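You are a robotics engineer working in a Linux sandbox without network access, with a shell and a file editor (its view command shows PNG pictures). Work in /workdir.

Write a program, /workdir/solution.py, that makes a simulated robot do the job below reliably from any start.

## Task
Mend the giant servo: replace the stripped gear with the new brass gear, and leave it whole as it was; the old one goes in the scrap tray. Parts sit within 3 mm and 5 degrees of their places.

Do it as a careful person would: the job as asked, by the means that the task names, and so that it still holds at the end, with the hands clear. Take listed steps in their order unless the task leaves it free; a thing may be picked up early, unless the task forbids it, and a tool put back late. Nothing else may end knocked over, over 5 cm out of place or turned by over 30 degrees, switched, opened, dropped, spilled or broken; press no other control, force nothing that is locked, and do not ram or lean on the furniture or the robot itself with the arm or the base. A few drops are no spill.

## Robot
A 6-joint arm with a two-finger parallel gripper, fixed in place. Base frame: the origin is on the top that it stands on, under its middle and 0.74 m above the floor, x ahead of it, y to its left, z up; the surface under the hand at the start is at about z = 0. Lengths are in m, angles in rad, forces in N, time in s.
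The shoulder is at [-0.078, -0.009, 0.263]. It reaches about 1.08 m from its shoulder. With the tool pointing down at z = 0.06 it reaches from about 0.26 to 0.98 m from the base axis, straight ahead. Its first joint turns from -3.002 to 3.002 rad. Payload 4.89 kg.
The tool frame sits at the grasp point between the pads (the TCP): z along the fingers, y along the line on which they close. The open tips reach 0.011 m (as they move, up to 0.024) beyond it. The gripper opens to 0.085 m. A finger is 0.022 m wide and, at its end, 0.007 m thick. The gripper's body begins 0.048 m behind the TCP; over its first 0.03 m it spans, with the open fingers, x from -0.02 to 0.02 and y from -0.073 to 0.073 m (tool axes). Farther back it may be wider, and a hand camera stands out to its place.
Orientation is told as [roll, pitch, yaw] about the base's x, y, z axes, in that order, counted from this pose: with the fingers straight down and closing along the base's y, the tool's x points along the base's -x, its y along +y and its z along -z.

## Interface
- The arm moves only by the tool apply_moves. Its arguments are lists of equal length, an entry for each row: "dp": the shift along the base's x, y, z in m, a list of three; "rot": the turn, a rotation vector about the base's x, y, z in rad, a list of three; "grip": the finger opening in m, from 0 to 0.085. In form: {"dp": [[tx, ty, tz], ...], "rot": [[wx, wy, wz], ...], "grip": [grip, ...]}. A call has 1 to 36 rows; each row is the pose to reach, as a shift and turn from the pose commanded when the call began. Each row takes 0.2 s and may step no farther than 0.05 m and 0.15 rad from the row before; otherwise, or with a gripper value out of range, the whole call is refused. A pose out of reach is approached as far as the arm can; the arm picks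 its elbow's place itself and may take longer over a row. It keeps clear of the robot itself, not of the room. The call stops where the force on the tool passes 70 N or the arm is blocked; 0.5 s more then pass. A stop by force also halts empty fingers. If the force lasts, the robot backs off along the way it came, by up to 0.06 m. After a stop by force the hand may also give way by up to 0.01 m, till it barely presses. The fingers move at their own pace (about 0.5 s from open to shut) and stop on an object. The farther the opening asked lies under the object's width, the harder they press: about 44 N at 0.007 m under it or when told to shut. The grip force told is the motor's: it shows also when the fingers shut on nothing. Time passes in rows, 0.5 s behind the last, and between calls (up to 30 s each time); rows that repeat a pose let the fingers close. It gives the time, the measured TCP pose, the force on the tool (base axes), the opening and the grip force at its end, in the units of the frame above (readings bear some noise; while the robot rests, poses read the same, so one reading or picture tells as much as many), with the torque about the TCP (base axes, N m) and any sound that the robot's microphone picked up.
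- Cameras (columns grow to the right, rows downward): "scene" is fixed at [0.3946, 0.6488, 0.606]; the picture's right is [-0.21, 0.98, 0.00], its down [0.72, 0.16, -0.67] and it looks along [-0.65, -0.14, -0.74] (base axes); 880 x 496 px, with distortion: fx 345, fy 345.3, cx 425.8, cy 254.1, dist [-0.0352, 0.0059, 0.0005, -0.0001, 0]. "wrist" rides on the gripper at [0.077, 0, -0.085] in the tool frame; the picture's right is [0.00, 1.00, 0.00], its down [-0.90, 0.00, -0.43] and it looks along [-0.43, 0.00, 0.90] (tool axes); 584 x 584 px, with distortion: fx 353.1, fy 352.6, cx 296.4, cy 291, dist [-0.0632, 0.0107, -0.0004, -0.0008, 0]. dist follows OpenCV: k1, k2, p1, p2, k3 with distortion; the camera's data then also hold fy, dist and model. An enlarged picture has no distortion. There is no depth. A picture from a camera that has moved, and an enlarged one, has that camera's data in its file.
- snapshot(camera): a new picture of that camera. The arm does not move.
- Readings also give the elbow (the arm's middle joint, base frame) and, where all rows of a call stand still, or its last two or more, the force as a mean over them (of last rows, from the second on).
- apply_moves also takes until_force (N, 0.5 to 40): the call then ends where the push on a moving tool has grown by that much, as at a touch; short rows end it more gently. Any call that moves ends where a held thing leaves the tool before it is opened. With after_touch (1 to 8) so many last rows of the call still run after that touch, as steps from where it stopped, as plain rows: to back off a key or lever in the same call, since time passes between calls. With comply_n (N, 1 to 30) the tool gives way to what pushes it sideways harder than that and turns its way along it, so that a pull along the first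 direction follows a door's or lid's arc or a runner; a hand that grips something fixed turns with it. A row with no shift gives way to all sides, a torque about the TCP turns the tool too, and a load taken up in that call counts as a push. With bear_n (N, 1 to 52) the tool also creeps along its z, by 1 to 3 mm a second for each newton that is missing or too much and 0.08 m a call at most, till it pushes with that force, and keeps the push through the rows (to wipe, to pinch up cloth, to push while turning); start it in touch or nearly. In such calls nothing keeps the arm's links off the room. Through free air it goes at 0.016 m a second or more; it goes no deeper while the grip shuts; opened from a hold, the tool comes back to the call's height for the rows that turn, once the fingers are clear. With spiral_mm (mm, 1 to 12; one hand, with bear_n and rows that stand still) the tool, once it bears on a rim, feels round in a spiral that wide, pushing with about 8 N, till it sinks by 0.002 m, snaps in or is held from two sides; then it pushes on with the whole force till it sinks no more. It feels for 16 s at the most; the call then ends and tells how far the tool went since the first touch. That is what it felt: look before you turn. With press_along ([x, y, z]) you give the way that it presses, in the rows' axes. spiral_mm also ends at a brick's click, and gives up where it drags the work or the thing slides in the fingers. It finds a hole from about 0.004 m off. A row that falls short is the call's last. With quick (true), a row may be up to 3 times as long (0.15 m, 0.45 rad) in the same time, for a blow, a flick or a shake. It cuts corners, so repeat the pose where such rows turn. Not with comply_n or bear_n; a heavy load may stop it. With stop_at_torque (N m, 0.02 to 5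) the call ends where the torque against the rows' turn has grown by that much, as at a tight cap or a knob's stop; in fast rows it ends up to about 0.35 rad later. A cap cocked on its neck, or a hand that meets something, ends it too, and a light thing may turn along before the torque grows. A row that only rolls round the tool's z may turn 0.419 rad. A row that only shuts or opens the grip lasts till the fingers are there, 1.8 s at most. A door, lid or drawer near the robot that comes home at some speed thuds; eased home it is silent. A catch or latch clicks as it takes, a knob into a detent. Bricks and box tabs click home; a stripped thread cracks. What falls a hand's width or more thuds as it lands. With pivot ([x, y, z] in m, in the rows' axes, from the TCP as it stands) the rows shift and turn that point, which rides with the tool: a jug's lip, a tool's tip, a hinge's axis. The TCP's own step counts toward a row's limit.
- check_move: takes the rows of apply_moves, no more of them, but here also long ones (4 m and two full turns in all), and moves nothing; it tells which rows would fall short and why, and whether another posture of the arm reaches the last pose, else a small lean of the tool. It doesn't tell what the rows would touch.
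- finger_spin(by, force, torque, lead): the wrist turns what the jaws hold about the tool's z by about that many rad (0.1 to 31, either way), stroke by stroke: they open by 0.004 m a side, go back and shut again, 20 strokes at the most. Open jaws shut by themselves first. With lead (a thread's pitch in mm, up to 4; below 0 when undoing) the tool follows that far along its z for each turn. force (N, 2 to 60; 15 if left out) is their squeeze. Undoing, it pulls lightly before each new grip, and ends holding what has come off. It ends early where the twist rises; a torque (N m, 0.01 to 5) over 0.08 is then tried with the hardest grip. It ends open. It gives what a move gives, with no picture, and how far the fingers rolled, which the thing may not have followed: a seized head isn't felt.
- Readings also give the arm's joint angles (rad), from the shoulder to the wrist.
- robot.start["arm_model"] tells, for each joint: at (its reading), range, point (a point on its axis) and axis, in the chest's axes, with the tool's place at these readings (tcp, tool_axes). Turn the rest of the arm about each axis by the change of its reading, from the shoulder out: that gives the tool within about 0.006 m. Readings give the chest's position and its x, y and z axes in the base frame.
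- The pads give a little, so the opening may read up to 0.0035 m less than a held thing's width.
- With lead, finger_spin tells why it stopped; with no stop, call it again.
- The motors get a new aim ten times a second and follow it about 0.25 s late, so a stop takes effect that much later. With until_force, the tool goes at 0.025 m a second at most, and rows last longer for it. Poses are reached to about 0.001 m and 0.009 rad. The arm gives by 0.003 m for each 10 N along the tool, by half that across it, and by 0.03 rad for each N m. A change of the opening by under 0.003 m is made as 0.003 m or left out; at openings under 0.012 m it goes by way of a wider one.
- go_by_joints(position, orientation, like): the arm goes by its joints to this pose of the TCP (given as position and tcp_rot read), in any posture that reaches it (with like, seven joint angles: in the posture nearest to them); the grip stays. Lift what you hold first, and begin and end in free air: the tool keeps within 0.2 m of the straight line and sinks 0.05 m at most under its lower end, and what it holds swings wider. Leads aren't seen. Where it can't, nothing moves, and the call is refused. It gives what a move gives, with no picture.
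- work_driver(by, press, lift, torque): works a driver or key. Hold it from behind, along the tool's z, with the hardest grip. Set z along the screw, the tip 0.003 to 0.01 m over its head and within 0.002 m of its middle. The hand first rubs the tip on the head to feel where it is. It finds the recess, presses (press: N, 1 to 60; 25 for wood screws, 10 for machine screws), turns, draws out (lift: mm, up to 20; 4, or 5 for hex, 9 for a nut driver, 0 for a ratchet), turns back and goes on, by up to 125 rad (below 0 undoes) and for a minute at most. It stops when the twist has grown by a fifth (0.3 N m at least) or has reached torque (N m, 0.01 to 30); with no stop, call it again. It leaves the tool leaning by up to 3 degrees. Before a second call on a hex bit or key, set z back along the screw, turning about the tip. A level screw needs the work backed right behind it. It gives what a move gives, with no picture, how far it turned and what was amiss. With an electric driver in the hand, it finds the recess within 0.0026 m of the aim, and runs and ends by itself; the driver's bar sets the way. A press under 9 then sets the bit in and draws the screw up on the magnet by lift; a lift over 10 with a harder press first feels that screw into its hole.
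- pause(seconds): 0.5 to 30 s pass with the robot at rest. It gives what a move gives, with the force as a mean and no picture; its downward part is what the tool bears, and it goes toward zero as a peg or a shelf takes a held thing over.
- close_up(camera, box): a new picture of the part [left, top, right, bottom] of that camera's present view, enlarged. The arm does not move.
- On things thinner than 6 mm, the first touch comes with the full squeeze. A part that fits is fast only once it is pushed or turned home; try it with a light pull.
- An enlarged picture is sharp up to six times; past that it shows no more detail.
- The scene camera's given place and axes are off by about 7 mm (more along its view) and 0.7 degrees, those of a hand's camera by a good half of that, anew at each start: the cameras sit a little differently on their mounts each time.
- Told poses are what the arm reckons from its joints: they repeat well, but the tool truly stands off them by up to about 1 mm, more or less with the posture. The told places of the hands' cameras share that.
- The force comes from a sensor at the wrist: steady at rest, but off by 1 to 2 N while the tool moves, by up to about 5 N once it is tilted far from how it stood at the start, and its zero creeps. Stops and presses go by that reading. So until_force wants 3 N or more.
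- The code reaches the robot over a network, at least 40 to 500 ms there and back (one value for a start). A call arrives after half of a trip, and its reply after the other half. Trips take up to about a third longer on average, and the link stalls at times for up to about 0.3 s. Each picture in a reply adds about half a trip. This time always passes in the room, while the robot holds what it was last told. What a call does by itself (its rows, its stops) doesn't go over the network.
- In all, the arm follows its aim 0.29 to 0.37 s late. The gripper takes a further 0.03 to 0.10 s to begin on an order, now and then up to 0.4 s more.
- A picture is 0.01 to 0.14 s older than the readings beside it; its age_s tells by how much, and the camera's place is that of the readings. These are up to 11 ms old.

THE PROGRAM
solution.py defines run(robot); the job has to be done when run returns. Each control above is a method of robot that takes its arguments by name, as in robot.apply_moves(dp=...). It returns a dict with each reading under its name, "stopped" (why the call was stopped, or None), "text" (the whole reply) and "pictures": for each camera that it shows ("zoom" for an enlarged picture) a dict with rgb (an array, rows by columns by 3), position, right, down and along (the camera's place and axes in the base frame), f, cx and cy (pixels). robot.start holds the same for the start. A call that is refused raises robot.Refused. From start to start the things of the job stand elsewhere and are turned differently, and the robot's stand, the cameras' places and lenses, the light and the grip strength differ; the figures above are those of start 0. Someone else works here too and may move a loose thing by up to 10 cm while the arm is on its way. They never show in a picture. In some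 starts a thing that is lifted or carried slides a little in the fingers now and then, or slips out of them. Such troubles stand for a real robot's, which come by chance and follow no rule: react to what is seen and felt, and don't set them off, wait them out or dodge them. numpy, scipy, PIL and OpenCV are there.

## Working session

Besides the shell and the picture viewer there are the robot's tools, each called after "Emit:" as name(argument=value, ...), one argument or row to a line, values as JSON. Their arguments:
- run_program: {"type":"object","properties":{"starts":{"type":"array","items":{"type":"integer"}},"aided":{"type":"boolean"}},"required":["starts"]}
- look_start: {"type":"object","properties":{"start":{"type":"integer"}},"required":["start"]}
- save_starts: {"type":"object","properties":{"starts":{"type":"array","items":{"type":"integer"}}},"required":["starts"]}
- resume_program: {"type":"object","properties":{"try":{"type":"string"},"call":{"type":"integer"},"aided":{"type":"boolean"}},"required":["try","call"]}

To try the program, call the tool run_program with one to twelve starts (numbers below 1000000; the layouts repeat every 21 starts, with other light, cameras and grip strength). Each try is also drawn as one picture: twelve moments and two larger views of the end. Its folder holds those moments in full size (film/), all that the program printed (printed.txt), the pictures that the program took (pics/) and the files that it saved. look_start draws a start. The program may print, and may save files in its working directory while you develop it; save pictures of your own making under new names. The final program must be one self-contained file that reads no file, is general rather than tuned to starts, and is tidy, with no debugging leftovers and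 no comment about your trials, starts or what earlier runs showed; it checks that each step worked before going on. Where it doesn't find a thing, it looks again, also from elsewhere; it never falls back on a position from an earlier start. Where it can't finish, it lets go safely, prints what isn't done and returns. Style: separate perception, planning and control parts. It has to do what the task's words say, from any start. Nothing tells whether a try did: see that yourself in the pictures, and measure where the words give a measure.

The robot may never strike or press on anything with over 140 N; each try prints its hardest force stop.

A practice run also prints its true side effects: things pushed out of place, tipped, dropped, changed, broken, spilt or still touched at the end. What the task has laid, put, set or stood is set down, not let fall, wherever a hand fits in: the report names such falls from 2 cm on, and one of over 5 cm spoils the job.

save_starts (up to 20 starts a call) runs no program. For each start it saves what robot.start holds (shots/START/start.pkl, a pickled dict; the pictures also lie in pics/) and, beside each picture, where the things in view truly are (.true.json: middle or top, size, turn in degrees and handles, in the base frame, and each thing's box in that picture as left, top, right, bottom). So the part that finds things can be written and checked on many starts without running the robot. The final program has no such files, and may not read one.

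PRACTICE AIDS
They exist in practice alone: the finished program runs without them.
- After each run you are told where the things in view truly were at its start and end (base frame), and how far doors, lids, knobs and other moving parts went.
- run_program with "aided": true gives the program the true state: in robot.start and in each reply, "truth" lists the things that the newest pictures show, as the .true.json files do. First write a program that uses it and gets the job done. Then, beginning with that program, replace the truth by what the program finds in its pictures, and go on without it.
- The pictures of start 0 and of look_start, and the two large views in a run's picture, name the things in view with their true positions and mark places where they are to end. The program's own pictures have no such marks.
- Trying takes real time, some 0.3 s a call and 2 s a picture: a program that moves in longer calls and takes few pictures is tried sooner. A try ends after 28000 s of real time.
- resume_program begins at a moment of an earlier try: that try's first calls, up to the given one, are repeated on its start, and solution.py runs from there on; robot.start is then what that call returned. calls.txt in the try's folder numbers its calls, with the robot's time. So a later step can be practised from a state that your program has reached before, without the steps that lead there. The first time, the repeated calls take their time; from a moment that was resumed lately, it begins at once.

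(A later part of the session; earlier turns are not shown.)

```bash
cd /workdir; cat dev/src/1_geo* dev/src/2_* dev/src/3_*
```

```text
"""Mends the giant servo: swaps the stripped gear for the brass one and puts the old one in the scrap tray.

Models      the shapes of the servo, its parts, the tray and the hand
Perception  fits those shapes to the edges in the pictures and maps the free table
Planning    picks grips, parking spots and ways that the arm reaches and that touch nothing
Control     moves the arm and works the cameras
Job         takes the servo apart, swaps the gear and puts it together, checking each step
"""
from dataclasses import dataclass
from functools import cached_property, lru_cache

import cv2
import numpy as np
from scipy.optimize import least_squares
from scipy.spatial.transform import Rotation

MM = 0.001
DEG = np.pi / 180
UP = np.array([0.0, 0.0, 1.0])


# ======================================================================= Geometry

def turn(vector):
    return Rotation.from_rotvec(vector).as_matrix()


def turn_vector(matrix):
    return Rotation.from_matrix(matrix).as_rotvec()


def turn_z(angle):
    return turn(UP * angle)


def unit(vector):
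    return vector / np.maximum(np.linalg.norm(vector, axis=-1, keepdims=True), 1e-12)


def wrap(angle, period=2 * np.pi):
    return (angle + period / 2) % period - period / 2


class Pose:
    """A rigid placement: position p and rotation matrix R."""

    def __init__(self, p=(0, 0, 0), R=None):
        self.p = np.array(p, float)
        self.R = np.eye(3) if R is None else np.array(R, float)

    def __matmul__(self, other):
        return Pose(self(other.p), self.R @ other.R)

    def __call__(self, points):
        return np.asarray(points, float) @ self.R.T + self.p

    def inverse(self):
        return Pose(-self.p @ self.R, self.R.T)

    def shifted(self, shift):
        return Pose(self.p + shift, self.R)

    def nudged(self, step):
        """Shifted by step[:3] and turned about its origin by step[3:], in its own axes."""
        return self @ Pose(step[:3], turn(step[3:]))

    def raised(self, height):
        return self.shifted(UP * height)

    def leaned(self, R):
        """Turned about its origin by a rotation given in the outer axes."""
        return Pose(self.p, R @ self.R)

    def upright(self):
        return Pose(self.p, turn_z(self.yaw))

    def near(self, other, shift=0.003, angle=15 * DEG):
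        error = self.inverse() @ other
        return np.linalg.norm(error.p) < shift and np.linalg.norm(turn_vector(error.R)) < angle

    @property
    def stands(self):
        return self.tilt < 5 * DEG

    @property
    def yaw(self):
        return np.arctan2(self.R[1, 0] - self.R[0, 1], self.R[0, 0] + self.R[1, 1])

    @property
    def tilt(self):
        return np.arccos(np.clip(self.R[2, 2], -1, 1))
# ======================================================================= Models

class Shape:
    """Edges to be matched to a picture and solids that hide them. Sizes are given in mm."""

    def __init__(self, pitch=1.0):
        self.pitch = pitch
        self.points, self.tangents, self.faces = np.zeros((3, 0, 3))
        self.boxes, self.cylinders, self.outlined = [], [], []

    def _add(self, points, tangents, face):
        self.points = np.vstack([self.points, points * MM])
        self.tangents = np.vstack([self.tangents, unit(np.broadcast_to(tangents, points.shape))])
        self.faces = np.vstack([self.faces, np.tile(UP * face, (len(points), 1))])

    def line(self, a, b, face=0):
        a, b = np.array(a, float), np.array(b, float)
        count = max(1, round(np.linalg.norm(b - a) / self.pitch))
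        self._add(a + np.outer((np.arange(count) + 0.5) / count, b - a), b - a, face)

    def circle(self, radius, z, at=(0, 0), face=0, count=12):
        count = max(count, round(2 * np.pi * radius / self.pitch))
        angle = np.arange(count) * 2 * np.pi / count
        cos, sin, zero = np.cos(angle), np.sin(angle), np.zeros(count)
        self._add(np.c_[at[0] + radius * cos, at[1] + radius * sin, zero + z], np.c_[-sin, cos, zero], face)

    def rectangle(self, length, width, z, corner=0.0):
        x, y = length / 2, width / 2
        for side in (-1, 1):
            self.line((corner - x, side * y, z), (x - corner, side * y, z))
            self.line((side * x, corner - y, z), (side * x, y - corner, z))

    def frame(self, length, width, low, high):
        """The twelve edges of a box."""
        self.rectangle(length, width, low)
        self.rectangle(length, width, high)
        for x in (-length / 2, length / 2):
            for y in (-width / 2, width / 2):
                self.line((x, y, low), (x, y, high))

    def block(self, length, width, low, high, at=(0, 0)):
        self.boxes.append((np.array([at[0] - length / 2, at[1] - width / 2, low]) * MM,
                           np.array([at[0] + length / 2, at[1] + width / 2, high]) * MM))

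    def rod(self, radius, low, high, at=(0, 0), rims=(), outline=False):
        self.cylinders.append(np.array([*at, radius, low, high]) * MM)
        if outline:
            self.outlined.append(self.cylinders[-1])
        for z in rims:
            self.circle(radius, z, at)

    def teeth(self, count, tip, root, low, high, faces, ridges):
        """A spur gear, with the outline of its upper (1) and lower (-1) face and perhaps its teeth's ridges."""
        self.rod((tip + root) / 2, low, high)
        step = 2 * np.pi / count
        profile = [(0.0, root), (0.16, tip), (0.44, tip), (0.6, root), (1.0, root)]
        for tooth in range(count):
            corners = [(r * np.cos((tooth + a) * step), r * np.sin((tooth + a) * step)) for a, r in profile]
            for face in faces:
                z = high if face > 0 else low
                for a, b in zip(corners, corners[1:]):
                    self.line((*a, z), (*b, z), face)
            for corner in corners[1:1 + ridges]:
                self.line((*corner, low), (*corner, high))

    def distance(self, points):
        """How far each point, in the shape's frame, lies outside the solids."""
        gaps = [np.abs(points - (low + high) / 2) - (high - low) / 2 for low, high in self.boxes]
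        gaps += [np.c_[np.linalg.norm(points[:, :2] - (x, y), axis=1) - radius,
                       np.abs(points[:, 2] - (low + high) / 2) - (high - low) / 2]
                 for x, y, radius, low, high in self.cylinders]
        return np.min([np.linalg.norm(np.maximum(g, 0), axis=1) + np.minimum(g.max(1), 0) for g in gaps], 0)

    def skins(self, spacing):
        """For each solid, points on its surface about so far apart."""
        def steps(low, high):
            return np.linspace(low, high, int((high - low) / spacing) + 2)

        for low, high in self.boxes:
            grid = np.stack(np.meshgrid(*map(steps, low, high)), -1).reshape(-1, 3)
            yield grid[((grid == low) | (grid == high)).any(1)]
        for x, y, radius, low, high in self.cylinders:
            angle, z = (a.ravel() for a in np.meshgrid(np.arange(16) * np.pi / 8, steps(low, high)))
            yield np.c_[x + radius * np.cos(angle), y + radius * np.sin(angle), z]

    @cached_property
    def surface(self):
        return np.vstack(list(self.skins(0.008)))

    def hides(self, points, eye, skin=0.15 * MM):
        """Which of the points lie behind a solid, seen from the eye; all in the shape's frame."""
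        ray = eye - points
        ray[np.abs(ray) < 1e-9] = 1e-9
        hidden = np.zeros(len(points), bool)
        for low, high in self.boxes:
            a, b = (low + skin - points) / ray, (high - skin - points) / ray
            hidden |= np.maximum(np.minimum(a, b).max(1), 0) < np.minimum(np.maximum(a, b).min(1), 1)
        flat = (ray[:, :2] ** 2).sum(1)
        for x, y, radius, low, high in self.cylinders:
            offset = points[:, :2] - (x, y)
            middle = -(offset * ray[:, :2]).sum(1) / flat
            half = np.sqrt(np.maximum(middle ** 2 - ((offset ** 2).sum(1) - (radius - skin) ** 2) / flat, 0))
            a, b = (low + skin - points[:, 2]) / ray[:, 2], (high - skin - points[:, 2]) / ray[:, 2]
            enter = np.maximum(np.maximum(middle - half, np.minimum(a, b)), 0)
            hidden |= enter < np.minimum(np.minimum(middle + half, np.maximum(a, b)), 1)
        return hidden

    def edges(self, eye):
        """Points and tangents of the edges that show from the eye, in the shape's frame."""
        facing = (unit(eye - self.points) * self.faces).sum(1) >= 0.15 * np.abs(self.faces[:, 2])
        points, tangents = [self.points[facing]], [self.tangents[facing]]
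        for x, y, radius, low, high in self.outlined:
            toward = eye[:2] - (x, y)
            if np.linalg.norm(toward) > 2 * radius:
                z = np.arange(low + self.pitch * MM / 2, high, self.pitch * MM)
                for side in (-1, 1):
                    angle = np.arctan2(toward[1], toward[0]) + side * np.arccos(radius / np.linalg.norm(toward))
                    points.append(np.c_[0 * z + x + radius * np.cos(angle), 0 * z + y + radius * np.sin(angle), z])
                    tangents.append(np.tile(UP, (len(z), 1)))
        points, tangents = np.vstack(points), np.vstack(tangents)
        shows = ~self.hides(points, eye)
        return points[shows], tangents[shows]
def case_shape():
    """The servo's case on its plate. The origin is on the table, x points toward the output shaft."""
    shape = Shape(1.2)
    shape.block(122, 82, 0, 8.5)
    shape.block(64, 60, 8, 24.5)
    shape.block(80, 38, 8, 52)
    shape.block(99, 34, 40, 44)
    shape.block(76, 34, 50, 54.5)
    shape.rod(11.6, 52, 56, (-11, 0))
    shape.rod(5, 56, 61, (-11, 0))
    shape.rod(1.5, 52, 65, (-11, 0))
    shape.rod(1.5, 52, 70, (5, 0))
    shape.rod(1.7, 52, 60, (23, 0))
    shape.rectangle(122.1, 82.7, 9.0, corner=3)
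    for x in (-1, 1):
        for y in (-1, 1):
            shape.circle(3.12, 9.75, (52.9 * x, 33 * y), count=32)
            shape.circle(2.16, 25.55, (20 * x, 24.6 * y), count=24)
    return shape


def add_cover(shape, z=0.0):
    shape.block(80, 38, z, z + 22)
    shape.frame(80, 38, z, z + 22)
    shape.circle(8.45, z + 22.55, (23, 0), face=1)
    shape.circle(5.0, z + 22.55, (23, 0), face=1)
    return shape


def add_horn(shape, x=0.0, z=0.0):
    shape.rod(16, z + 3.6, z + 10.5, (x, 0), rims=(z + 3.6, z + 10.5), outline=True)
    shape.rod(15.4, z + 10, z + 11.1, (x, 0))
    shape.rod(7, z, z + 3.6, (x, 0), rims=(z,))
    for angle in np.arange(8) * np.pi / 4:
        shape.circle(0.95, z + 11.1, (x + 12 * np.cos(angle), 12 * np.sin(angle)), face=1)
    return shape


def hollow_cover():
    shape = Shape(2.0)
    shape.block(80, 38, 20, 22)
    for side in (-1, 1):
        shape.block(2, 38, 0, 22, (side * 39, 0))
        shape.block(80, 2, 0, 22, (0, side * 18))
    shape.frame(80, 38, 0, 22)
    shape.frame(75.6, 33.6, 0, 19.8)
    shape.circle(8.45, 22.55, (23, 0), face=1)
    for z, face in ((22.55, 1), (19.8, -1)):
        shape.circle(5.0, z, (23, 0), face)
    return shape


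def bored_horn():
    shape = add_horn(Shape(0.8))
    shape.circle(4.2, 0, face=-1)
    return shape


def gear_shape(detail):
    shape = Shape(0.9)
    shape.teeth(30, 12.17, 10.98, 0, 4, faces=(-1, 1), ridges=2 * (detail > 1))
    if detail:
        shape.teeth(13, 5.67, 4.48, 4, 12.5, faces=(1,), ridges=2 * (detail > 1))
    else:
        shape.rod(5.1, 4, 12.5)
    shape.circle(1.8, 12.5, face=1, count=24)
    shape.circle(1.8, 0, face=-1, count=24)
    return shape


def output_shape(detail):
    shape = Shape(0.9)
    shape.teeth(34, 13.66, 12.46, 10.4, 15.4, faces=(-1, 1), ridges=2 * (detail > 1))
    if detail:
        shape.teeth(15, 3.33, 3.0, 23.2, 29.45, faces=(1,), ridges=1 * (detail > 1))
    else:
        shape.rod(3.2, 23.2, 29.45, rims=(29.45,), outline=True)
    shape.pitch = 0.3 if detail > 1 else shape.pitch
    shape.rod(4.08, 15.4, 23.2, rims=(23.2,), outline=True)
    shape.rod(5.5, 0, 10.4, rims=(0,), outline=True)
    shape.circle(2.8, 0, face=-1)
    return shape


def tray_shape():
    shape = Shape(3.0)
    shape.block(109, 79, 0, 4)
    for side in (-1, 1):
        shape.block(4, 79, 0, 22, (side * 52.5, 0))
        shape.block(109, 4, 0, 22, (0, side * 37.5))
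    for z in (0.5, 22):
        shape.rectangle(109, 79, z, corner=9)
    return shape


WIDEST = 0.085
FINGER_WIDTH = 0.022


def tip_reach(gap):
    """How far the fingertips lie beyond the TCP at an opening; they swing on links."""
    return np.sqrt(0.0572 ** 2 - (gap / 2 - 0.0055) ** 2) - 0.0329


@lru_cache(maxsize=64)
def hand_shape(gap):
    """The gripper at an opening, in the tool frame."""
    shape, half, tip = Shape(), gap / 2 / MM, tip_reach(gap) / MM
    for side in (-1, 1):
        shape.block(22, 7.5, tip - 38, tip, (0, side * (half + 3.75)))
        shape.block(27, 14, tip - 40, tip - 18, (0, side * (half + 14)))
        shape.block(39, 30, -50, tip - 40, (0, side * (half + 14)))
    shape.block(40, 2 * max(half + 31, 58), -78, -48)
    return shape


def wrist_shape():
    """The hand camera and the wrist, in the tool frame."""
    shape = Shape()
    shape.rod(45, -170, -78)
    shape.block(40, 40, -125, -78, (84, 0))
    shape.block(30, 40, -150, -105, (-55, 0))
    shape.rod(62, -300, -170)
    return shape


@dataclass(eq=False)
class Hold:
    """Where the fingers hold a part; lengths are in m."""
    width: float         # the opening at which they hold it
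    height: float        # of the middle of their contact, along the part's axis
    across: int = 1      # the part's axis along which they close, unless it is round

    @property
    def opening(self):
        return min(self.width + 0.010, WIDEST)

    def centre(self, pose):
        return pose((0, 0, self.height))


@dataclass(eq=False)
class Part:
    """A loose part. Its origin is in the middle of its foot and z is its axis; lengths are in m."""
    name: str
    plain: Shape         # without the small teeth, for a first rough match
    shape: Shape
    fallen: Shape        # with the edges that show when it lies on its side or back
    radius: float
    height: float
    period: float        # the smallest turn after which it fits as before
    seat: Pose           # its place in the servo
    engages: float       # how far it comes up before it is free of the servo
    hold: Hold           # for when it stands upright
    tips: float          # the height that the fingertips then go down to
    rescues: tuple       # the holds for when it has fallen over
    rests: tuple         # the tilts in degrees at which it stays when let go, or settles upright
    sure: float          # the share of its edges that has to be met when it has fallen
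    push: float = 0.0    # the force that snaps it home, if it needs one
    colour: str = ""
    any_turn: bool = False

    @property
    def round(self):
        return self.period < np.pi

    def middle(self, pose):
        return pose((0, 0, self.height / 2))

    def turned_like(self, pose, other):
        """Of the poses that look the same, the one whose turn about the axis is nearest to another's."""
        spin = (other.inverse() @ pose).yaw
        return pose @ Pose(R=turn_z(wrap(spin, self.period) - spin))


@dataclass(eq=False)
class Load:
    """A part in the fingers, with its pose in the tool frame."""
    part: Part
    hold: Hold
    held: Pose

    @property
    def rescued(self):
        return self.hold is not self.part.hold


def gear(name, colour):
    return Part(name, *map(gear_shape, range(3)), radius=0.0122, height=0.0125, period=12 * DEG,
                seat=Pose((0.005, 0, 0.0564)), engages=0.014, hold=Hold(0.0097, 0.00825), tips=0.0055,
                rescues=(Hold(0.0225, 0.002), Hold(0.0097, 0.0095)), rests=(0, 30, 58, 127), sure=0.34,
                colour=colour, any_turn=True)


CASE = case_shape()
IDLER = (-0.011, 0, 0.059)      # the middle of the gear that stays in the case
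WHOLE_SERVO = add_horn(add_cover(case_shape(), 52), 23, 75.05)
TRAY = tray_shape()
WRIST = wrist_shape()
HORN = Part("horn disc", *[add_horn(Shape(0.8))] * 2, bored_horn(), radius=0.016, height=0.0111, period=45 * DEG,
            seat=Pose((0.023, 0, 0.07505)), engages=0.007, hold=Hold(0.032, 0.00705), tips=0.002,
            rescues=(Hold(0.032, 0.00705), Hold(0.032, 0.0055)), rests=(0, 30, 55, 92, 180), sure=0.55,
            push=22)
COVER = Part("gear cover", *[add_cover(Shape(1.0))] * 2, hollow_cover(), radius=0.0443, height=0.0226,
             period=360 * DEG, seat=Pose((0, 0, 0.052)), engages=0.030, hold=Hold(0.0378, 0.011), tips=0.006,
             rescues=(Hold(0.0378, 0.011), Hold(0.0798, 0.011, across=0)), rests=(0, 20, 35, 91, 180), sure=0.47,
             push=31, colour="teal")
OUTPUT_GEAR = Part("output gear", *map(output_shape, range(3)), radius=0.0137, height=0.0295, period=360 / 34 * DEG,
                   seat=Pose((0.023, 0, 0.052)), engages=0.009, hold=Hold(0.0254, 0.0129), tips=0.0075,
                   rescues=(Hold(0.0254, 0.0129), Hold(0.008, 0.021), Hold(0.011, 0.0045)), rests=(0, 10, 52, 126),
                   sure=0.33)
OLD_GEAR = gear("stripped gear", "")
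NEW_GEAR = gear("brass gear", "brass")
```

```bash
cd /workdir; cat dev/src/4_* dev/src/5_*
```

```text
# ======================================================================= Perception

class View:
    """An undistorted picture and the pose of the camera that took it."""

    def __init__(self, picture):
        self.f, self.centre = picture["f"], np.array([picture["cx"], picture["cy"]])
        rgb = np.ascontiguousarray(picture["rgb"])
        if picture.get("dist") is not None:
            lens = np.array([[self.f, 0, self.centre[0]], [0, picture.get("fy", self.f), self.centre[1]], [0, 0, 1]])
            ideal = lens.copy()
            ideal[1, 1] = self.f
            rgb = cv2.undistort(rgb, lens, np.array(picture["dist"], float), None, ideal)
        self.rgb = rgb.astype(np.float32)
        self.size = np.array(rgb.shape[1::-1])
        axes = np.array([picture["right"], picture["down"], picture["along"]]).T
        self.pose = Pose(picture["position"], Rotation.from_matrix(axes).as_matrix())
        self.tool = None
        self.covers = []
        self._gradients, self._fields = {}, {}

    def project(self, points, pose=None):
        local = (pose or self.pose).inverse()(points)
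        return local[..., :2] / np.maximum(local[..., 2:], 1e-3) * self.f + self.centre

    def rays(self, pixels):
        flat = (np.asarray(pixels, float) - self.centre) / self.f
        return np.concatenate([flat, np.ones_like(flat[..., :1])], -1) @ self.pose.R.T

    def at_height(self, pixels, z):
        rays = self.rays(pixels)
        return self.pose.p + rays * (z - self.pose.p[2]) / np.minimum(rays[..., 2:], -1e-3)

    def scale(self, point):
        """Pixels to the metre at a point."""
        return self.f / max(self.pose.inverse()(point)[2], 1e-3)

    def contains(self, pixels, margin=0):
        return ((pixels >= margin) & (pixels <= self.size - 1 - margin)).all(-1)

    def gradients(self, blur):
        """Each colour's gradients, scaled to the height of the step that makes them, and its local level."""
        if blur not in self._gradients:
            smooth = cv2.GaussianBlur(self.rgb, (0, 0), float(np.hypot(blur, 0.6)))
            gain = float(np.hypot(blur, 1.0) * 2.5 / 8)
            self._gradients[blur] = (cv2.Sobel(smooth, cv2.CV_32F, 1, 0) * gain,
                                     cv2.Sobel(smooth, cv2.CV_32F, 0, 1) * gain, smooth + 40)
        return self._gradients[blur]

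    def directions(self, blur, grain=False):
        """Edge direction as a doubled angle, with a length near 1 on a clear edge, at every blur-th pixel.

        With grain, fine edges are pooled over the blur rather than smoothed away by it.
        """
        if (blur, grain) not in self._fields:
            gx, gy, level = self.gradients(1 if grain else blur)
            gx, gy = gx / level, gy / level
            tensor = np.dstack([(a * b).mean(2) for a, b in ((gx, gx), (gy, gy), (gx, gy))])
            xx, yy, xy = np.moveaxis(cv2.GaussianBlur(tensor, (0, 0), blur) if grain else tensor, 2, 0)
            norm = xx + yy + (0.02 if grain else 0.04) ** 2 + 0.15 * cv2.GaussianBlur(xx + yy, (0, 0), 2.5 * blur)
            self._fields[blur, grain] = (np.dstack([xx - yy, 2 * xy]) / norm[..., None])[::blur, ::blur].copy()
        return self._fields[blur, grain]


def sample(image, pixels):
    pixels = np.asarray(pixels, np.float32)
    return cv2.remap(image, pixels[..., 0], pixels[..., 1], cv2.INTER_LINEAR)


def outline(view, shape, pose, covers=()):
    """The edge points of a placed shape that show in a view, with their pixels and normals there."""
    points, tangents = shape.edges(pose.inverse()(view.pose.p))
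    world = pose(points)
    pixels = view.project(world)
    along = view.project(pose(points + tangents * 1e-4)) - pixels
    shows = view.contains(pixels, 4) & (np.linalg.norm(along, axis=1) > 0.25e-4 * view.scale(pose.p))
    for cover, where in [*view.covers, *covers]:
        back = where.inverse()
        shows &= ~cover.hides(back(world), back(view.pose.p), skin=-0.4 * MM)
    return points[shows], pixels[shows], unit(along[shows])[:, ::-1] * (1, -1)


def find_edges(view, pixels, normals, reach, blur):
    """For each pixel, the offset along its normal to the likeliest edge, and how clear that is (0 to 1)."""
    offsets = np.arange(-np.ceil(reach) - 1, np.ceil(reach) + 1.1, 0.5)
    spots = pixels[:, None] + offsets[:, None] * normals[:, None]
    gx, gy, level = (sample(image, spots) for image in view.gradients(blur))
    gx, gy = gx / level.mean(1, keepdims=True), gy / level.mean(1, keepdims=True)
    nx, ny = normals[:, 0, None, None], normals[:, 1, None, None]
    across = np.sqrt(((gx * nx + gy * ny) ** 2).mean(2))
    aligned = across ** 2 / ((gx ** 2 + gy ** 2).mean(2) + 1e-9)
    left, middle, right = across[:, :-2], across[:, 1:-1], across[:, 2:]
    clear = ((middle >= left) & (middle > right)) * aligned[:, 1:-1] ** 3 * middle ** 2 / (middle ** 2 + 0.04 ** 2)
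    best = np.argmax(clear * middle ** 0.3 * np.exp(-(offsets[1:-1] / reach) ** 2), 1)
    pick = np.arange(len(pixels)), best
    bend = np.minimum(left[pick] - 2 * middle[pick] + right[pick], -1e-9)
    return offsets[1:-1][best] + np.clip(0.25 * (left[pick] - right[pick]) / bend, -0.25, 0.25), clear[pick]


def adjust(scene, spread, reaches, blur=1.2):
    """Fits parameters to the pictures' edges.

    scene(x) lists (view, camera pose, shape, pose, covers) for the parameters x, spread is how far each
    of them is expected to be from 0, and reaches is how far to look for an edge in each round, in pixels.
    Returns the parameters and, for each item of the scene, the share of its edges that were met.
    """
    spread = np.asarray(spread, float)
    x = np.zeros(len(spread))
    for reach in reaches:
        found = []
        for view, camera, shape, pose, covers in scene(x * spread):
            view.pose = camera
            points, pixels, normals = outline(view, shape, pose, covers)
            offset, clear = find_edges(view, pixels, normals, reach, blur) if len(points) else np.zeros((2, 0))
            found.append((points, pixels + offset[:, None] * normals, normals, clear))

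        def misses(x):
            return [((view.project(pose(points), camera) - goals) * normals).sum(1)
                    for (view, camera, _, pose, _), (points, goals, normals, _) in zip(scene(x * spread), found)]

        clear = np.concatenate([item[3] for item in found])
        start = np.concatenate(misses(x))
        slope = np.array([np.concatenate(misses(x + 1e-3 * e)) - start for e in np.eye(len(x))]).T * 1e3
        step = np.zeros(len(x))
        for _ in range(6):
            weight = clear / (1 + ((start + slope @ step) / max(0.4 * reach, 1.0)) ** 2) ** 2
            step = -np.linalg.solve(slope.T * weight @ slope + np.eye(len(x)), slope.T @ (weight * start) + x)
        x = x + step
    met = []
    for (_, camera, shape, pose, _), (*_, clear), miss in zip(scene(x * spread), found, misses(x)):
        expected = max(len(miss), 0.3 * len(shape.edges(pose.inverse()(camera.p))[0]), 20)
        met.append(float(np.sum(clear * np.exp(-(miss / 1.6) ** 4)) / expected))
    return x * spread, met


def shift_scores(view, shape, pose, radius, blur, covers=(), grain=False):
    """How well a placed shape lies on the picture for each shift within a radius.

    Radius and blur are lengths at the shape. With grain, the scores of different attitudes can be compared.
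    Returns the scores, with no shift in the middle, and the pixels from one to the next.
    """
    scale = view.scale(pose.p)
    stride = max(1, round(blur * scale))
    reach = int(radius * scale / stride) + 1
    _, pixels, normals = outline(view, shape, pose, covers)
    if len(pixels) < 20:
        return np.zeros((1, 1), np.float32), stride
    cells = np.rint(pixels / stride).astype(int)
    low, high = cells.min(0), cells.max(0)
    stencil = np.zeros((*(high - low + 1)[::-1], 2), np.float32)
    np.add.at(stencil, tuple((cells - low).T[::-1]),
              np.c_[normals[:, 0] ** 2 - normals[:, 1] ** 2, 2 * normals[:, 0] * normals[:, 1]])
    field = cv2.copyMakeBorder(view.directions(stride, grain), *[reach + 1] * 4, cv2.BORDER_CONSTANT)
    window = field[low[1] + 1:high[1] + 2 * reach + 2, low[0] + 1:high[0] + 2 * reach + 2]
    weight = np.linalg.norm(cv2.GaussianBlur(np.pad(stencil, [(4, 4), (4, 4), (0, 0)]), (0, 0), 2)) if grain else 0
    return cv2.matchTemplate(window, stencil, cv2.TM_CCORR) / (weight or len(pixels)), stride
def match(view, shape, guesses, radius, blur, covers=()):
    """Slides each guess sideways to where it fits best; (score, pose) pairs, the best first."""
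    matches = []
    for pose in guesses:
        scores, stride = shift_scores(view, shape, pose, radius, blur, covers)
        _, score, _, cell = cv2.minMaxLoc(scores)
        shift = (np.array(cell) - len(scores) // 2) * stride
        anchor = pose(shape.points.mean(0))
        matches.append((score, pose.shifted(view.at_height(view.project(anchor) + shift, anchor[2]) - anchor)))
    return sorted(matches, key=lambda item: -item[0])


def refine(views, shape, pose, spread, reach, covers=(), axes=np.eye(3)):
    """Fits a pose to the edges within reach. spread is for shifts along and turns about the given axes."""
    def moved(x):
        return Pose(pose.p + axes @ x[:3], turn(axes @ x[3:]) @ pose.R)

    pixels = reach * views[0].scale(pose.p)
    x, met = adjust(lambda x: [(view, view.pose, shape, moved(x), covers) for view in views], spread,
                    [max(2.0, pixels * share) for share in (1, 0.8, 0.6, 0.45, 0.3, 0.2, 0.2)])
    return float(np.mean(met)), moved(x)


def spun(pose, span, step):
    """The pose turned about its axis in steps over a span."""
    count = int(np.ceil(span / step))
    return [pose @ Pose(R=turn_z(angle)) for angle in (np.arange(count) - count // 2) * span / count]


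def find_part(view, part, guess, radius, spread, covers=(), axes=np.eye(3)):
    """The share of its edges met and the pose of a part within a radius of a guess, turned most like the guess."""
    blur, guesses = 0.012 * part.radius, spun(guess, part.period, 3 * DEG)
    results = []
    for _, pose in match(view, part.plain, guesses, radius, 2 * blur, covers if radius < 0.015 else ())[:3]:
        if part.plain is not part.shape:
            pose = refine([view], part.plain, pose, spread, 1 * MM, covers, axes)[1]
            pose = match(view, part.shape, spun(pose, 2 * np.pi, part.period + 1e-9), 0.4 * MM, blur, covers)[0][1]
        results.append(refine([view], part.shape, pose, spread, 6 * blur, covers, axes))
    met, pose = max(results, key=lambda item: item[0])
    return met, part.turned_like(pose, guess)


def find_standing(view, part, guess, radius, bench):
    """The share of its edges met and the pose of a part that stands within a radius of a guess."""
    met, pose = find_part(view, part, guess, radius, (0.003, 0.003, 0.002, 0.005, 0.005, 0.1), bench.bodies(but=part))
    return met * (right_colour(view, part, pose) and bench.admits(part, pose)), pose


def find_held(view, load):
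    """The share of its edges met and the pose in the tool frame of a part that may have slid in the fingers."""
    spread, results = (0.003, 0.0005, 0.003, 0.02, 0.1, 0.1), []
    centre = Pose(load.hold.centre(load.held))
    for pitch in np.array([0, 10, -10, 20, -20, 32, -32]) * DEG:
        guess = view.tool @ centre @ Pose(R=turn((0, pitch, 0))) @ centre.inverse() @ load.held
        results.append(find_part(view, load.part, guess, 0.007, spread, axes=view.tool.R))
        if results[-1][0] > 0.5:
            break
    met, pose = max(results, key=lambda item: item[0])
    ray = unit(pose.p - view.pose.p)
    depth_doubt = np.clip((view.tool(load.held.p) - pose.p) @ ray, -0.6 * MM, 0.6 * MM)
    return met, view.tool.inverse() @ pose.shifted(ray * depth_doubt)


def attitudes(part):
    """Rotations spread over all the ways in which a part may lie."""
    step = 15 if part.round else 20
    for tilt in np.arange(0, 181, step) * DEG:
        for heading in np.linspace(0, 2 * np.pi, max(1, round(360 * np.sin(tilt) / step)), endpoint=False):
            for spin in np.arange(0, 1 if part.round else 180, step) * DEG:
                yield turn_z(heading) @ turn((0, tilt, 0)) @ turn_z(spin)


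class Lattice:
    """Points round a centre at which the middle of a part may lie, and where they show in several views."""

    def __init__(self, views, part, centre, radius, rise, blur):
        self.views, self.part, self.centre, self.blur = views, part, centre, blur
        self.radius = 1.2 * radius + 0.5 * rise
        across, up = (np.arange(-half, half + 1e-9, max(1.5 * blur, radius / 30)) for half in (radius, rise))
        self.points = centre + np.stack(np.meshgrid(across, across, up), -1).reshape(len(across), -1, 3)
        self.shifts = [(view.project(self.points) - view.project(centre)).astype(np.float32) for view in views]

    def best(self, R):
        """The evidence of all the views for the part in an attitude, and its pose, at the best of the points."""
        pose, total = Pose(self.centre - R[:, 2] * self.part.height / 2, R), 0
        for view, shifts in zip(self.views, self.shifts):
            scores, stride = shift_scores(view, self.part.fallen, pose, self.radius, self.blur, grain=True)
            total = total + sample(scores, shifts / stride + len(scores) // 2)
        return float(total.max()), pose.shifted(self.points.reshape(-1, 3)[total.argmax()] - self.centre)


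def home_in(views, part, pose):
    """Turns a rough pose of a fallen part by ever smaller steps to where the evidence is strongest."""
    blur, axes = 0.045 * part.radius, np.eye(3)[:2 if part.round else 3]
    for step in np.array([8, 8, 4, 2]) * DEG:
        lattice = Lattice(views, part, part.middle(pose), 6 * blur, 6 * blur, blur)
        turns = [np.zeros(3), *(step * axes), *(-step * axes)]
        pose = max((lattice.best(pose.R @ turn(vector)) for vector in turns), key=lambda item: item[0])[1]
    return pose


def fit_fallen(views, part, pose, bench):
    """The share of its edges met in several views and the pose of a part that lies very near a pose."""
    reach, middle, covers = 0.045 * part.radius, Pose((0, 0, part.height / 2)), bench.bodies(but=part)
    spins = spun(pose @ middle, *((part.period, part.period / 4) if part.round else (2 * np.pi, np.pi)))
    if len(views) > 1 and not part.round:
        spins += [spin @ Pose(R=turn((np.pi, 0, 0))) for spin in spins]
    fits = [refine(views, part.fallen, spin @ middle.inverse(), (0.001,) * 3 + (0.05,) * 3, 1.5 * reach, covers)
            for spin in spins]
    pose = max(fits, key=lambda item: item[0])[1]
    met = [refine([view], part.fallen, pose, (0.0003,) * 3 + (0.005,) * 3, reach, covers)[0] for view in views]
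    return np.mean(met) * (any(right_colour(view, part, pose) for view in views) and bench.admits(part, pose)), pose


def find_lying(view, part, guess, radius, bench):
    """The share of its edges met and the pose of a part that lies as guessed, but for a shift within a radius."""
    lattices = [Lattice([view], part, part.middle(guess), span, 0.0, 0.045 * part.radius) for span in (0.003, radius)]
    return max((fit_fallen([view], part, lattice.best(guess.R)[1], bench) for lattice in lattices),
               key=lambda fit: fit[0])


def find_fallen(views, part, floor, radius, bench):
    """The share of its edges met and the pose of a part that lies any way up within a radius of a pose."""
    lattice = Lattice(views, part, floor.p + UP * (0.006 + 0.45 * part.radius), radius, 0.005 + 0.5 * part.radius,
                      (0.045 if part.round else 0.08) * part.radius)
    starts = []
    for _, pose in sorted(map(lattice.best, attitudes(part)), key=lambda item: -item[0]):
        if len(starts) < 10 and all(pose.R[:, 2] @ other.R[:, 2] < np.cos(25 * DEG) or np.linalg.norm(
                part.middle(pose) - part.middle(other)) > part.radius / 2 for other in starts):
            starts.append(pose)
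    poses = [home_in(views, part, pose) for pose in starts] + [find_standing(views[-1], part, floor, radius, bench)[1]]
    return max((fit_fallen(views, part, pose, bench) for pose in poses),
               key=lambda fit: fit[0] * np.sqrt(sum(len(outline(view, part.fallen, fit[1])[0]) for view in views)))


def colour_mask(rgb, colour):
    r, g, b = np.moveaxis(cv2.GaussianBlur(rgb, (0, 0), 0.8) + 8, -1, 0)
    if colour == "teal":
        return (g > 1.35 * r) & (b > 1.15 * r) & (g > 0.9 * b) & (b > 0.7 * g) & (g > 35)
    if colour == "red":
        return (r > 1.33 * g) & (r > 1.33 * b) & (g < 1.3 * b) & (r > 40)
    return (g > 1.35 * b) & (r > 1.35 * b) & (r > 0.95 * g) & (r < 1.6 * g) & (g > 40)


def blobs(mask, smallest):
    """(area, middle) of the mask's blobs in pixels, the largest first."""
    _, _, stats, middles = cv2.connectedComponentsWithStats(mask.astype(np.uint8))
    found = [(area, middle) for area, middle in zip(stats[1:, cv2.CC_STAT_AREA], middles[1:]) if area >= smallest]
    return sorted(found, key=lambda item: -item[0])


def without_specks(mask, smallest):
    _, labels, stats, _ = cv2.connectedComponentsWithStats(mask.astype(np.uint8))
    return (mask > 0) & (stats[:, cv2.CC_STAT_AREA] >= smallest)[labels]


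def silhouette(view, bodies, margin=0):
    """The pixels that the bodies cover."""
    mask = np.zeros(view.size[::-1], np.uint8)
    for shape, pose in bodies:
        for skin in shape.skins(1.0):
            corners = np.clip(view.project(pose(skin)), -1e4, 1e4)
            cv2.fillConvexPoly(mask, cv2.convexHull(np.rint(corners).astype(np.int32)), 1)
    return cv2.dilate(mask, disc(margin)) > 0


def disc(radius):
    return cv2.getStructuringElement(cv2.MORPH_ELLIPSE, (2 * int(radius) + 1,) * 2)


def colour_spots(view, colour, z, smallest, largest):
    """Where patches of a colour lie, if at a height z, whose area is within bounds there."""
    spots = [(area, view.at_height(middle, z)) for area, middle in blobs(colour_mask(view.rgb, colour), 12)]
    return [spot for area, spot in spots if smallest < area / view.scale(spot) ** 2 < largest]


def right_colour(view, part, pose):
    """Whether the cover is teal and, of the two like gears, the brass one alone is deep yellow somewhere."""
    if part in (HORN, OUTPUT_GEAR):
        return True
    inside = silhouette(view, [(part.shape, pose)])
    if part is COVER:
        return colour_mask(view.rgb, part.colour)[inside].sum() > 0.15 * inside.sum()
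    r, g, b = (view.gradients(1)[2] - 32)[inside].T
    return ((b < 0.68 * np.minimum(r, g)).sum() > 0.05 * len(b)) == (part is NEW_GEAR)


def find_servo(view, spot):
    """The share of its edges met and the rough pose of a whole servo whose cover shows toward a spot."""
    guesses = [Pose(view.at_height(view.project(spot), z + 0.07) - 0.07 * UP, turn_z(yaw * DEG))
               for z in (-0.09, -0.06, -0.03, 0.0, 0.03) for yaw in range(0, 360, 9)]
    pose = match(view, WHOLE_SERVO, guesses, 0.035, 1.8 * MM)[0][1]
    return refine([view], WHOLE_SERVO, pose, (0.02, 0.02, 0.02, 1e-4, 1e-4, 0.1), 5 * MM)


def calibrate(views, servo, mount):
    """Finds the camera's true pose on the tool, the error of the tool's tilt and the servo's pose, all at once."""
    spread = np.array([0.004, 0.004, 0.007, 0.008, 0.008, 0.008, 0.002, 0.002, 0.01, 0.01, 0.02, 0.03])

    def unpack(x):
        return mount.nudged(x[:6]), turn((x[6], x[7], 0)), Pose(servo.p + x[8:11], turn_z(x[11]) @ servo.R)

    def scene(x):
        camera, lean, pose = unpack(x)
        return [(view, view.tool.leaned(lean) @ camera, WHOLE_SERVO, pose, ()) for view in views]

    marks, seen = WHOLE_SERVO.points[::25], []
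    for view in views:
        guesses = [servo.shifted(unit(view.pose.p - servo.p) * depth) for depth in (-0.012, 0, 0.012)]
        pose = match(view, WHOLE_SERVO, guesses, 0.025, 1.0 * MM)[0][1]
        pose = refine([view], WHOLE_SERVO, pose, (0.01, 0.01, 0.01, 0.01, 0.01, 0.05), 3 * MM)[1]
        seen.append(view.project(pose(marks)))

    def misses(x):
        return np.concatenate([x] + [(view.project(pose(marks), camera) - pixels).ravel() for
                                     (view, camera, _, pose, _), pixels in zip(scene(x * spread), seen)])

    rough = least_squares(misses, np.zeros(len(spread)), loss="soft_l1").x * spread
    x, met = adjust(lambda x: scene(rough + x), spread, (6, 4, 3, 2, 2, 2))
    return (*unpack(rough + x), np.mean(met))


def find_tray(view, table, covers=()):
    """How well the red tray fits (0 to 1) and its pose; the pose is None where nothing like it shows."""
    red = colour_mask(view.rgb, "red")
    shows = ~silhouette(view, [*view.covers, *covers])
    results = []
    for spot in colour_spots(view, "red", table + 0.012, 0.002, 0.016):
        guesses = [Pose((*spot[:2], table), turn_z(yaw * DEG)) for yaw in range(0, 180, 5)]
        for _, pose in match(view, TRAY, guesses, 0.04, 2 * MM, covers)[:6]:
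            pose = refine([view], TRAY, pose, (0.01, 0.01, 1e-4, 1e-4, 1e-4, 0.1), 4 * MM, covers)[1]
            inside = silhouette(view, [(TRAY, pose)]) & shows
            around = silhouette(view, [(TRAY, pose)], 0.02 * view.scale(spot)) & shows
            whole = max((inside | around & red).sum(), 0.005 * view.scale(spot) ** 2)
            results.append(((inside & red).sum() / whole, pose))
    return max(results, key=lambda item: item[0], default=(0.0, None))


class TableMap:
    """What is bare table around the servo, and how high the unknown things on it may be."""
    CELL, HALF = 0.002, 200
    STEEPEST, LOWEST, TALLEST = 2.5, 0.012, 0.28

    def __init__(self, servo):
        self.origin = servo.p - (self.CELL * self.HALF, self.CELL * self.HALF, 0)
        steps = np.arange(2 * self.HALF + 1) * self.CELL
        self.points = self.origin + np.stack(np.meshgrid(steps, steps, [0.0]), -1)[:, :, 0]
        self.bare = np.zeros(self.points.shape[:2], bool)
        self.explained = np.zeros_like(self.bare)
        self.depth = self.room = None

    def update(self, view, known):
        """Reads a wide view. Bare table is smooth, of one tint, and all of one piece with the known bodies."""
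        pixels = view.project(self.points)

        def read(mask):
            return sample(mask.astype(np.uint8), pixels) > 0

        gx, gy, level = view.gradients(1)
        rough = sample(np.sqrt(((gx ** 2 + gy ** 2) / level ** 2).mean(2)), pixels)
        colour = sample(np.log(level - 20), pixels)
        steep = unit(view.pose.p - self.points)[..., 2] > 0.6
        seen = view.contains(pixels, 3) & steep & ~read(silhouette(view, view.covers, 8))
        explained = seen & read(silhouette(view, known, 3 + 0.003 * view.f / (view.pose.p - self.origin)[2]))
        open_table = seen & ~explained
        usual = open_table & self.bare
        if usual.sum() < 1000:
            usual = open_table & (np.linalg.norm(self.points - self.points[self.HALF, self.HALF], axis=-1) < 0.13)
        if usual.sum() < 200:
            return
        colour -= np.median(colour[usual], 0)
        shade = colour.mean(2)
        tint = np.linalg.norm(colour - shade[..., None], axis=2)
        smooth = rough < max(0.065, 4 * np.median(rough[usual]))
        bare = ~without_specks(~(open_table & smooth & (tint < 0.09) & (shade > -0.9) & (shade < 0.6)), 30)
        bare = np.where(seen, cv2.morphologyEx(bare.astype(np.uint8), cv2.MORPH_OPEN, disc(2)) > 0, self.bare)
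        self.explained = np.where(seen, explained, self.explained)
        _, labels = cv2.connectedComponents((bare | self.explained).astype(np.uint8))
        self.bare = bare & (labels == np.bincount(labels[bare], minlength=1).argmax())
        unknown = cv2.morphologyEx((~self.bare & ~self.explained).astype(np.uint8), cv2.MORPH_OPEN, disc(2))
        unknown = without_specks(unknown, 40).astype(np.uint8)
        self.depth = self._distance(unknown) - self._distance(1 - unknown)
        self.room = self._distance(cv2.morphologyEx(self.bare.astype(np.uint8), cv2.MORPH_CLOSE, disc(2)))

    def _distance(self, mask):
        return cv2.distanceTransform(mask, cv2.DIST_L2, 5) * self.CELL

    def cells(self, points):
        index = np.clip(np.rint((points[..., :2] - self.origin[:2]) / self.CELL).astype(int), 0, 2 * self.HALF)
        return index[..., 1], index[..., 0]

    def shows_something(self, point):
        return self.depth[self.cells(point)] > -0.005

    def things(self, smallest, largest):
        """The middles of the unknown things that stand alone and have an area within bounds."""
        return [self.origin + (*middle * self.CELL, 0) for area, middle in blobs(self.depth > 0, 1)
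                if smallest < area * self.CELL ** 2 < largest]

    def clearance(self, points):
        """How far the points stay from the unknown things, taken as heaps with steep sides."""
        depth, z = self.depth[self.cells(points)], points[:, 2] - self.origin[2]
        slope = (z - self.LOWEST - self.STEEPEST * depth) / np.hypot(1, self.STEEPEST)
        return np.max([-depth, slope, z - self.TALLEST], 0).min()


class Bench:
    """What is known of the table: the servo, the tray, where each part lies, and a map of the rest."""

    def __init__(self, servo):
        self.servo, self.table, self.tray = servo, servo.p[2], None
        self.seats = {part: servo @ part.seat for part in (HORN, COVER, OUTPUT_GEAR, OLD_GEAR, NEW_GEAR)}
        self.places = {part: seat for part, seat in self.seats.items() if part is not NEW_GEAR}
        self.map = TableMap(servo)

    def bodies(self, but=None):
        fixed = [(CASE, self.servo)] + ([(TRAY, self.tray)] if self.tray else [])
        return fixed + [(part.shape, pose) for part, pose in self.places.items() if part is not but]

    def admits(self, part, pose):
        """Whether a part can lie so: borne by something, sunk in nothing and not just where a like part is."""
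        skin = pose(part.fallen.surface)
        gap = min(skin[:, 2].min() - self.table,
                  *(shape.distance(place.inverse()(skin)).min() for shape, place in self.bodies(but=part)))
        others = [self.servo(IDLER)] + [other.middle(place) for other, place in self.places.items()
                                        if other.round and other is not part]
        alone = not part.round or np.linalg.norm(others - part.middle(pose), axis=1).min() > 0.007
        return alone and -0.004 < gap < 0.006

    def seated(self, part):
        if part not in self.places:
            return False
        error = self.seats[part].inverse() @ self.places[part]
        return np.linalg.norm(error.p) < 0.002 and error.tilt < 3 * DEG

    def on_servo(self, part):
        return part.middle(self.places[part])[2] > self.table + 0.045

    def in_tray(self, part):
        if part not in self.places or self.tray is None:
            return False
        return (np.abs(self.tray.inverse()(part.middle(self.places[part]))) < (0.048, 0.033, 0.022)).all()
```

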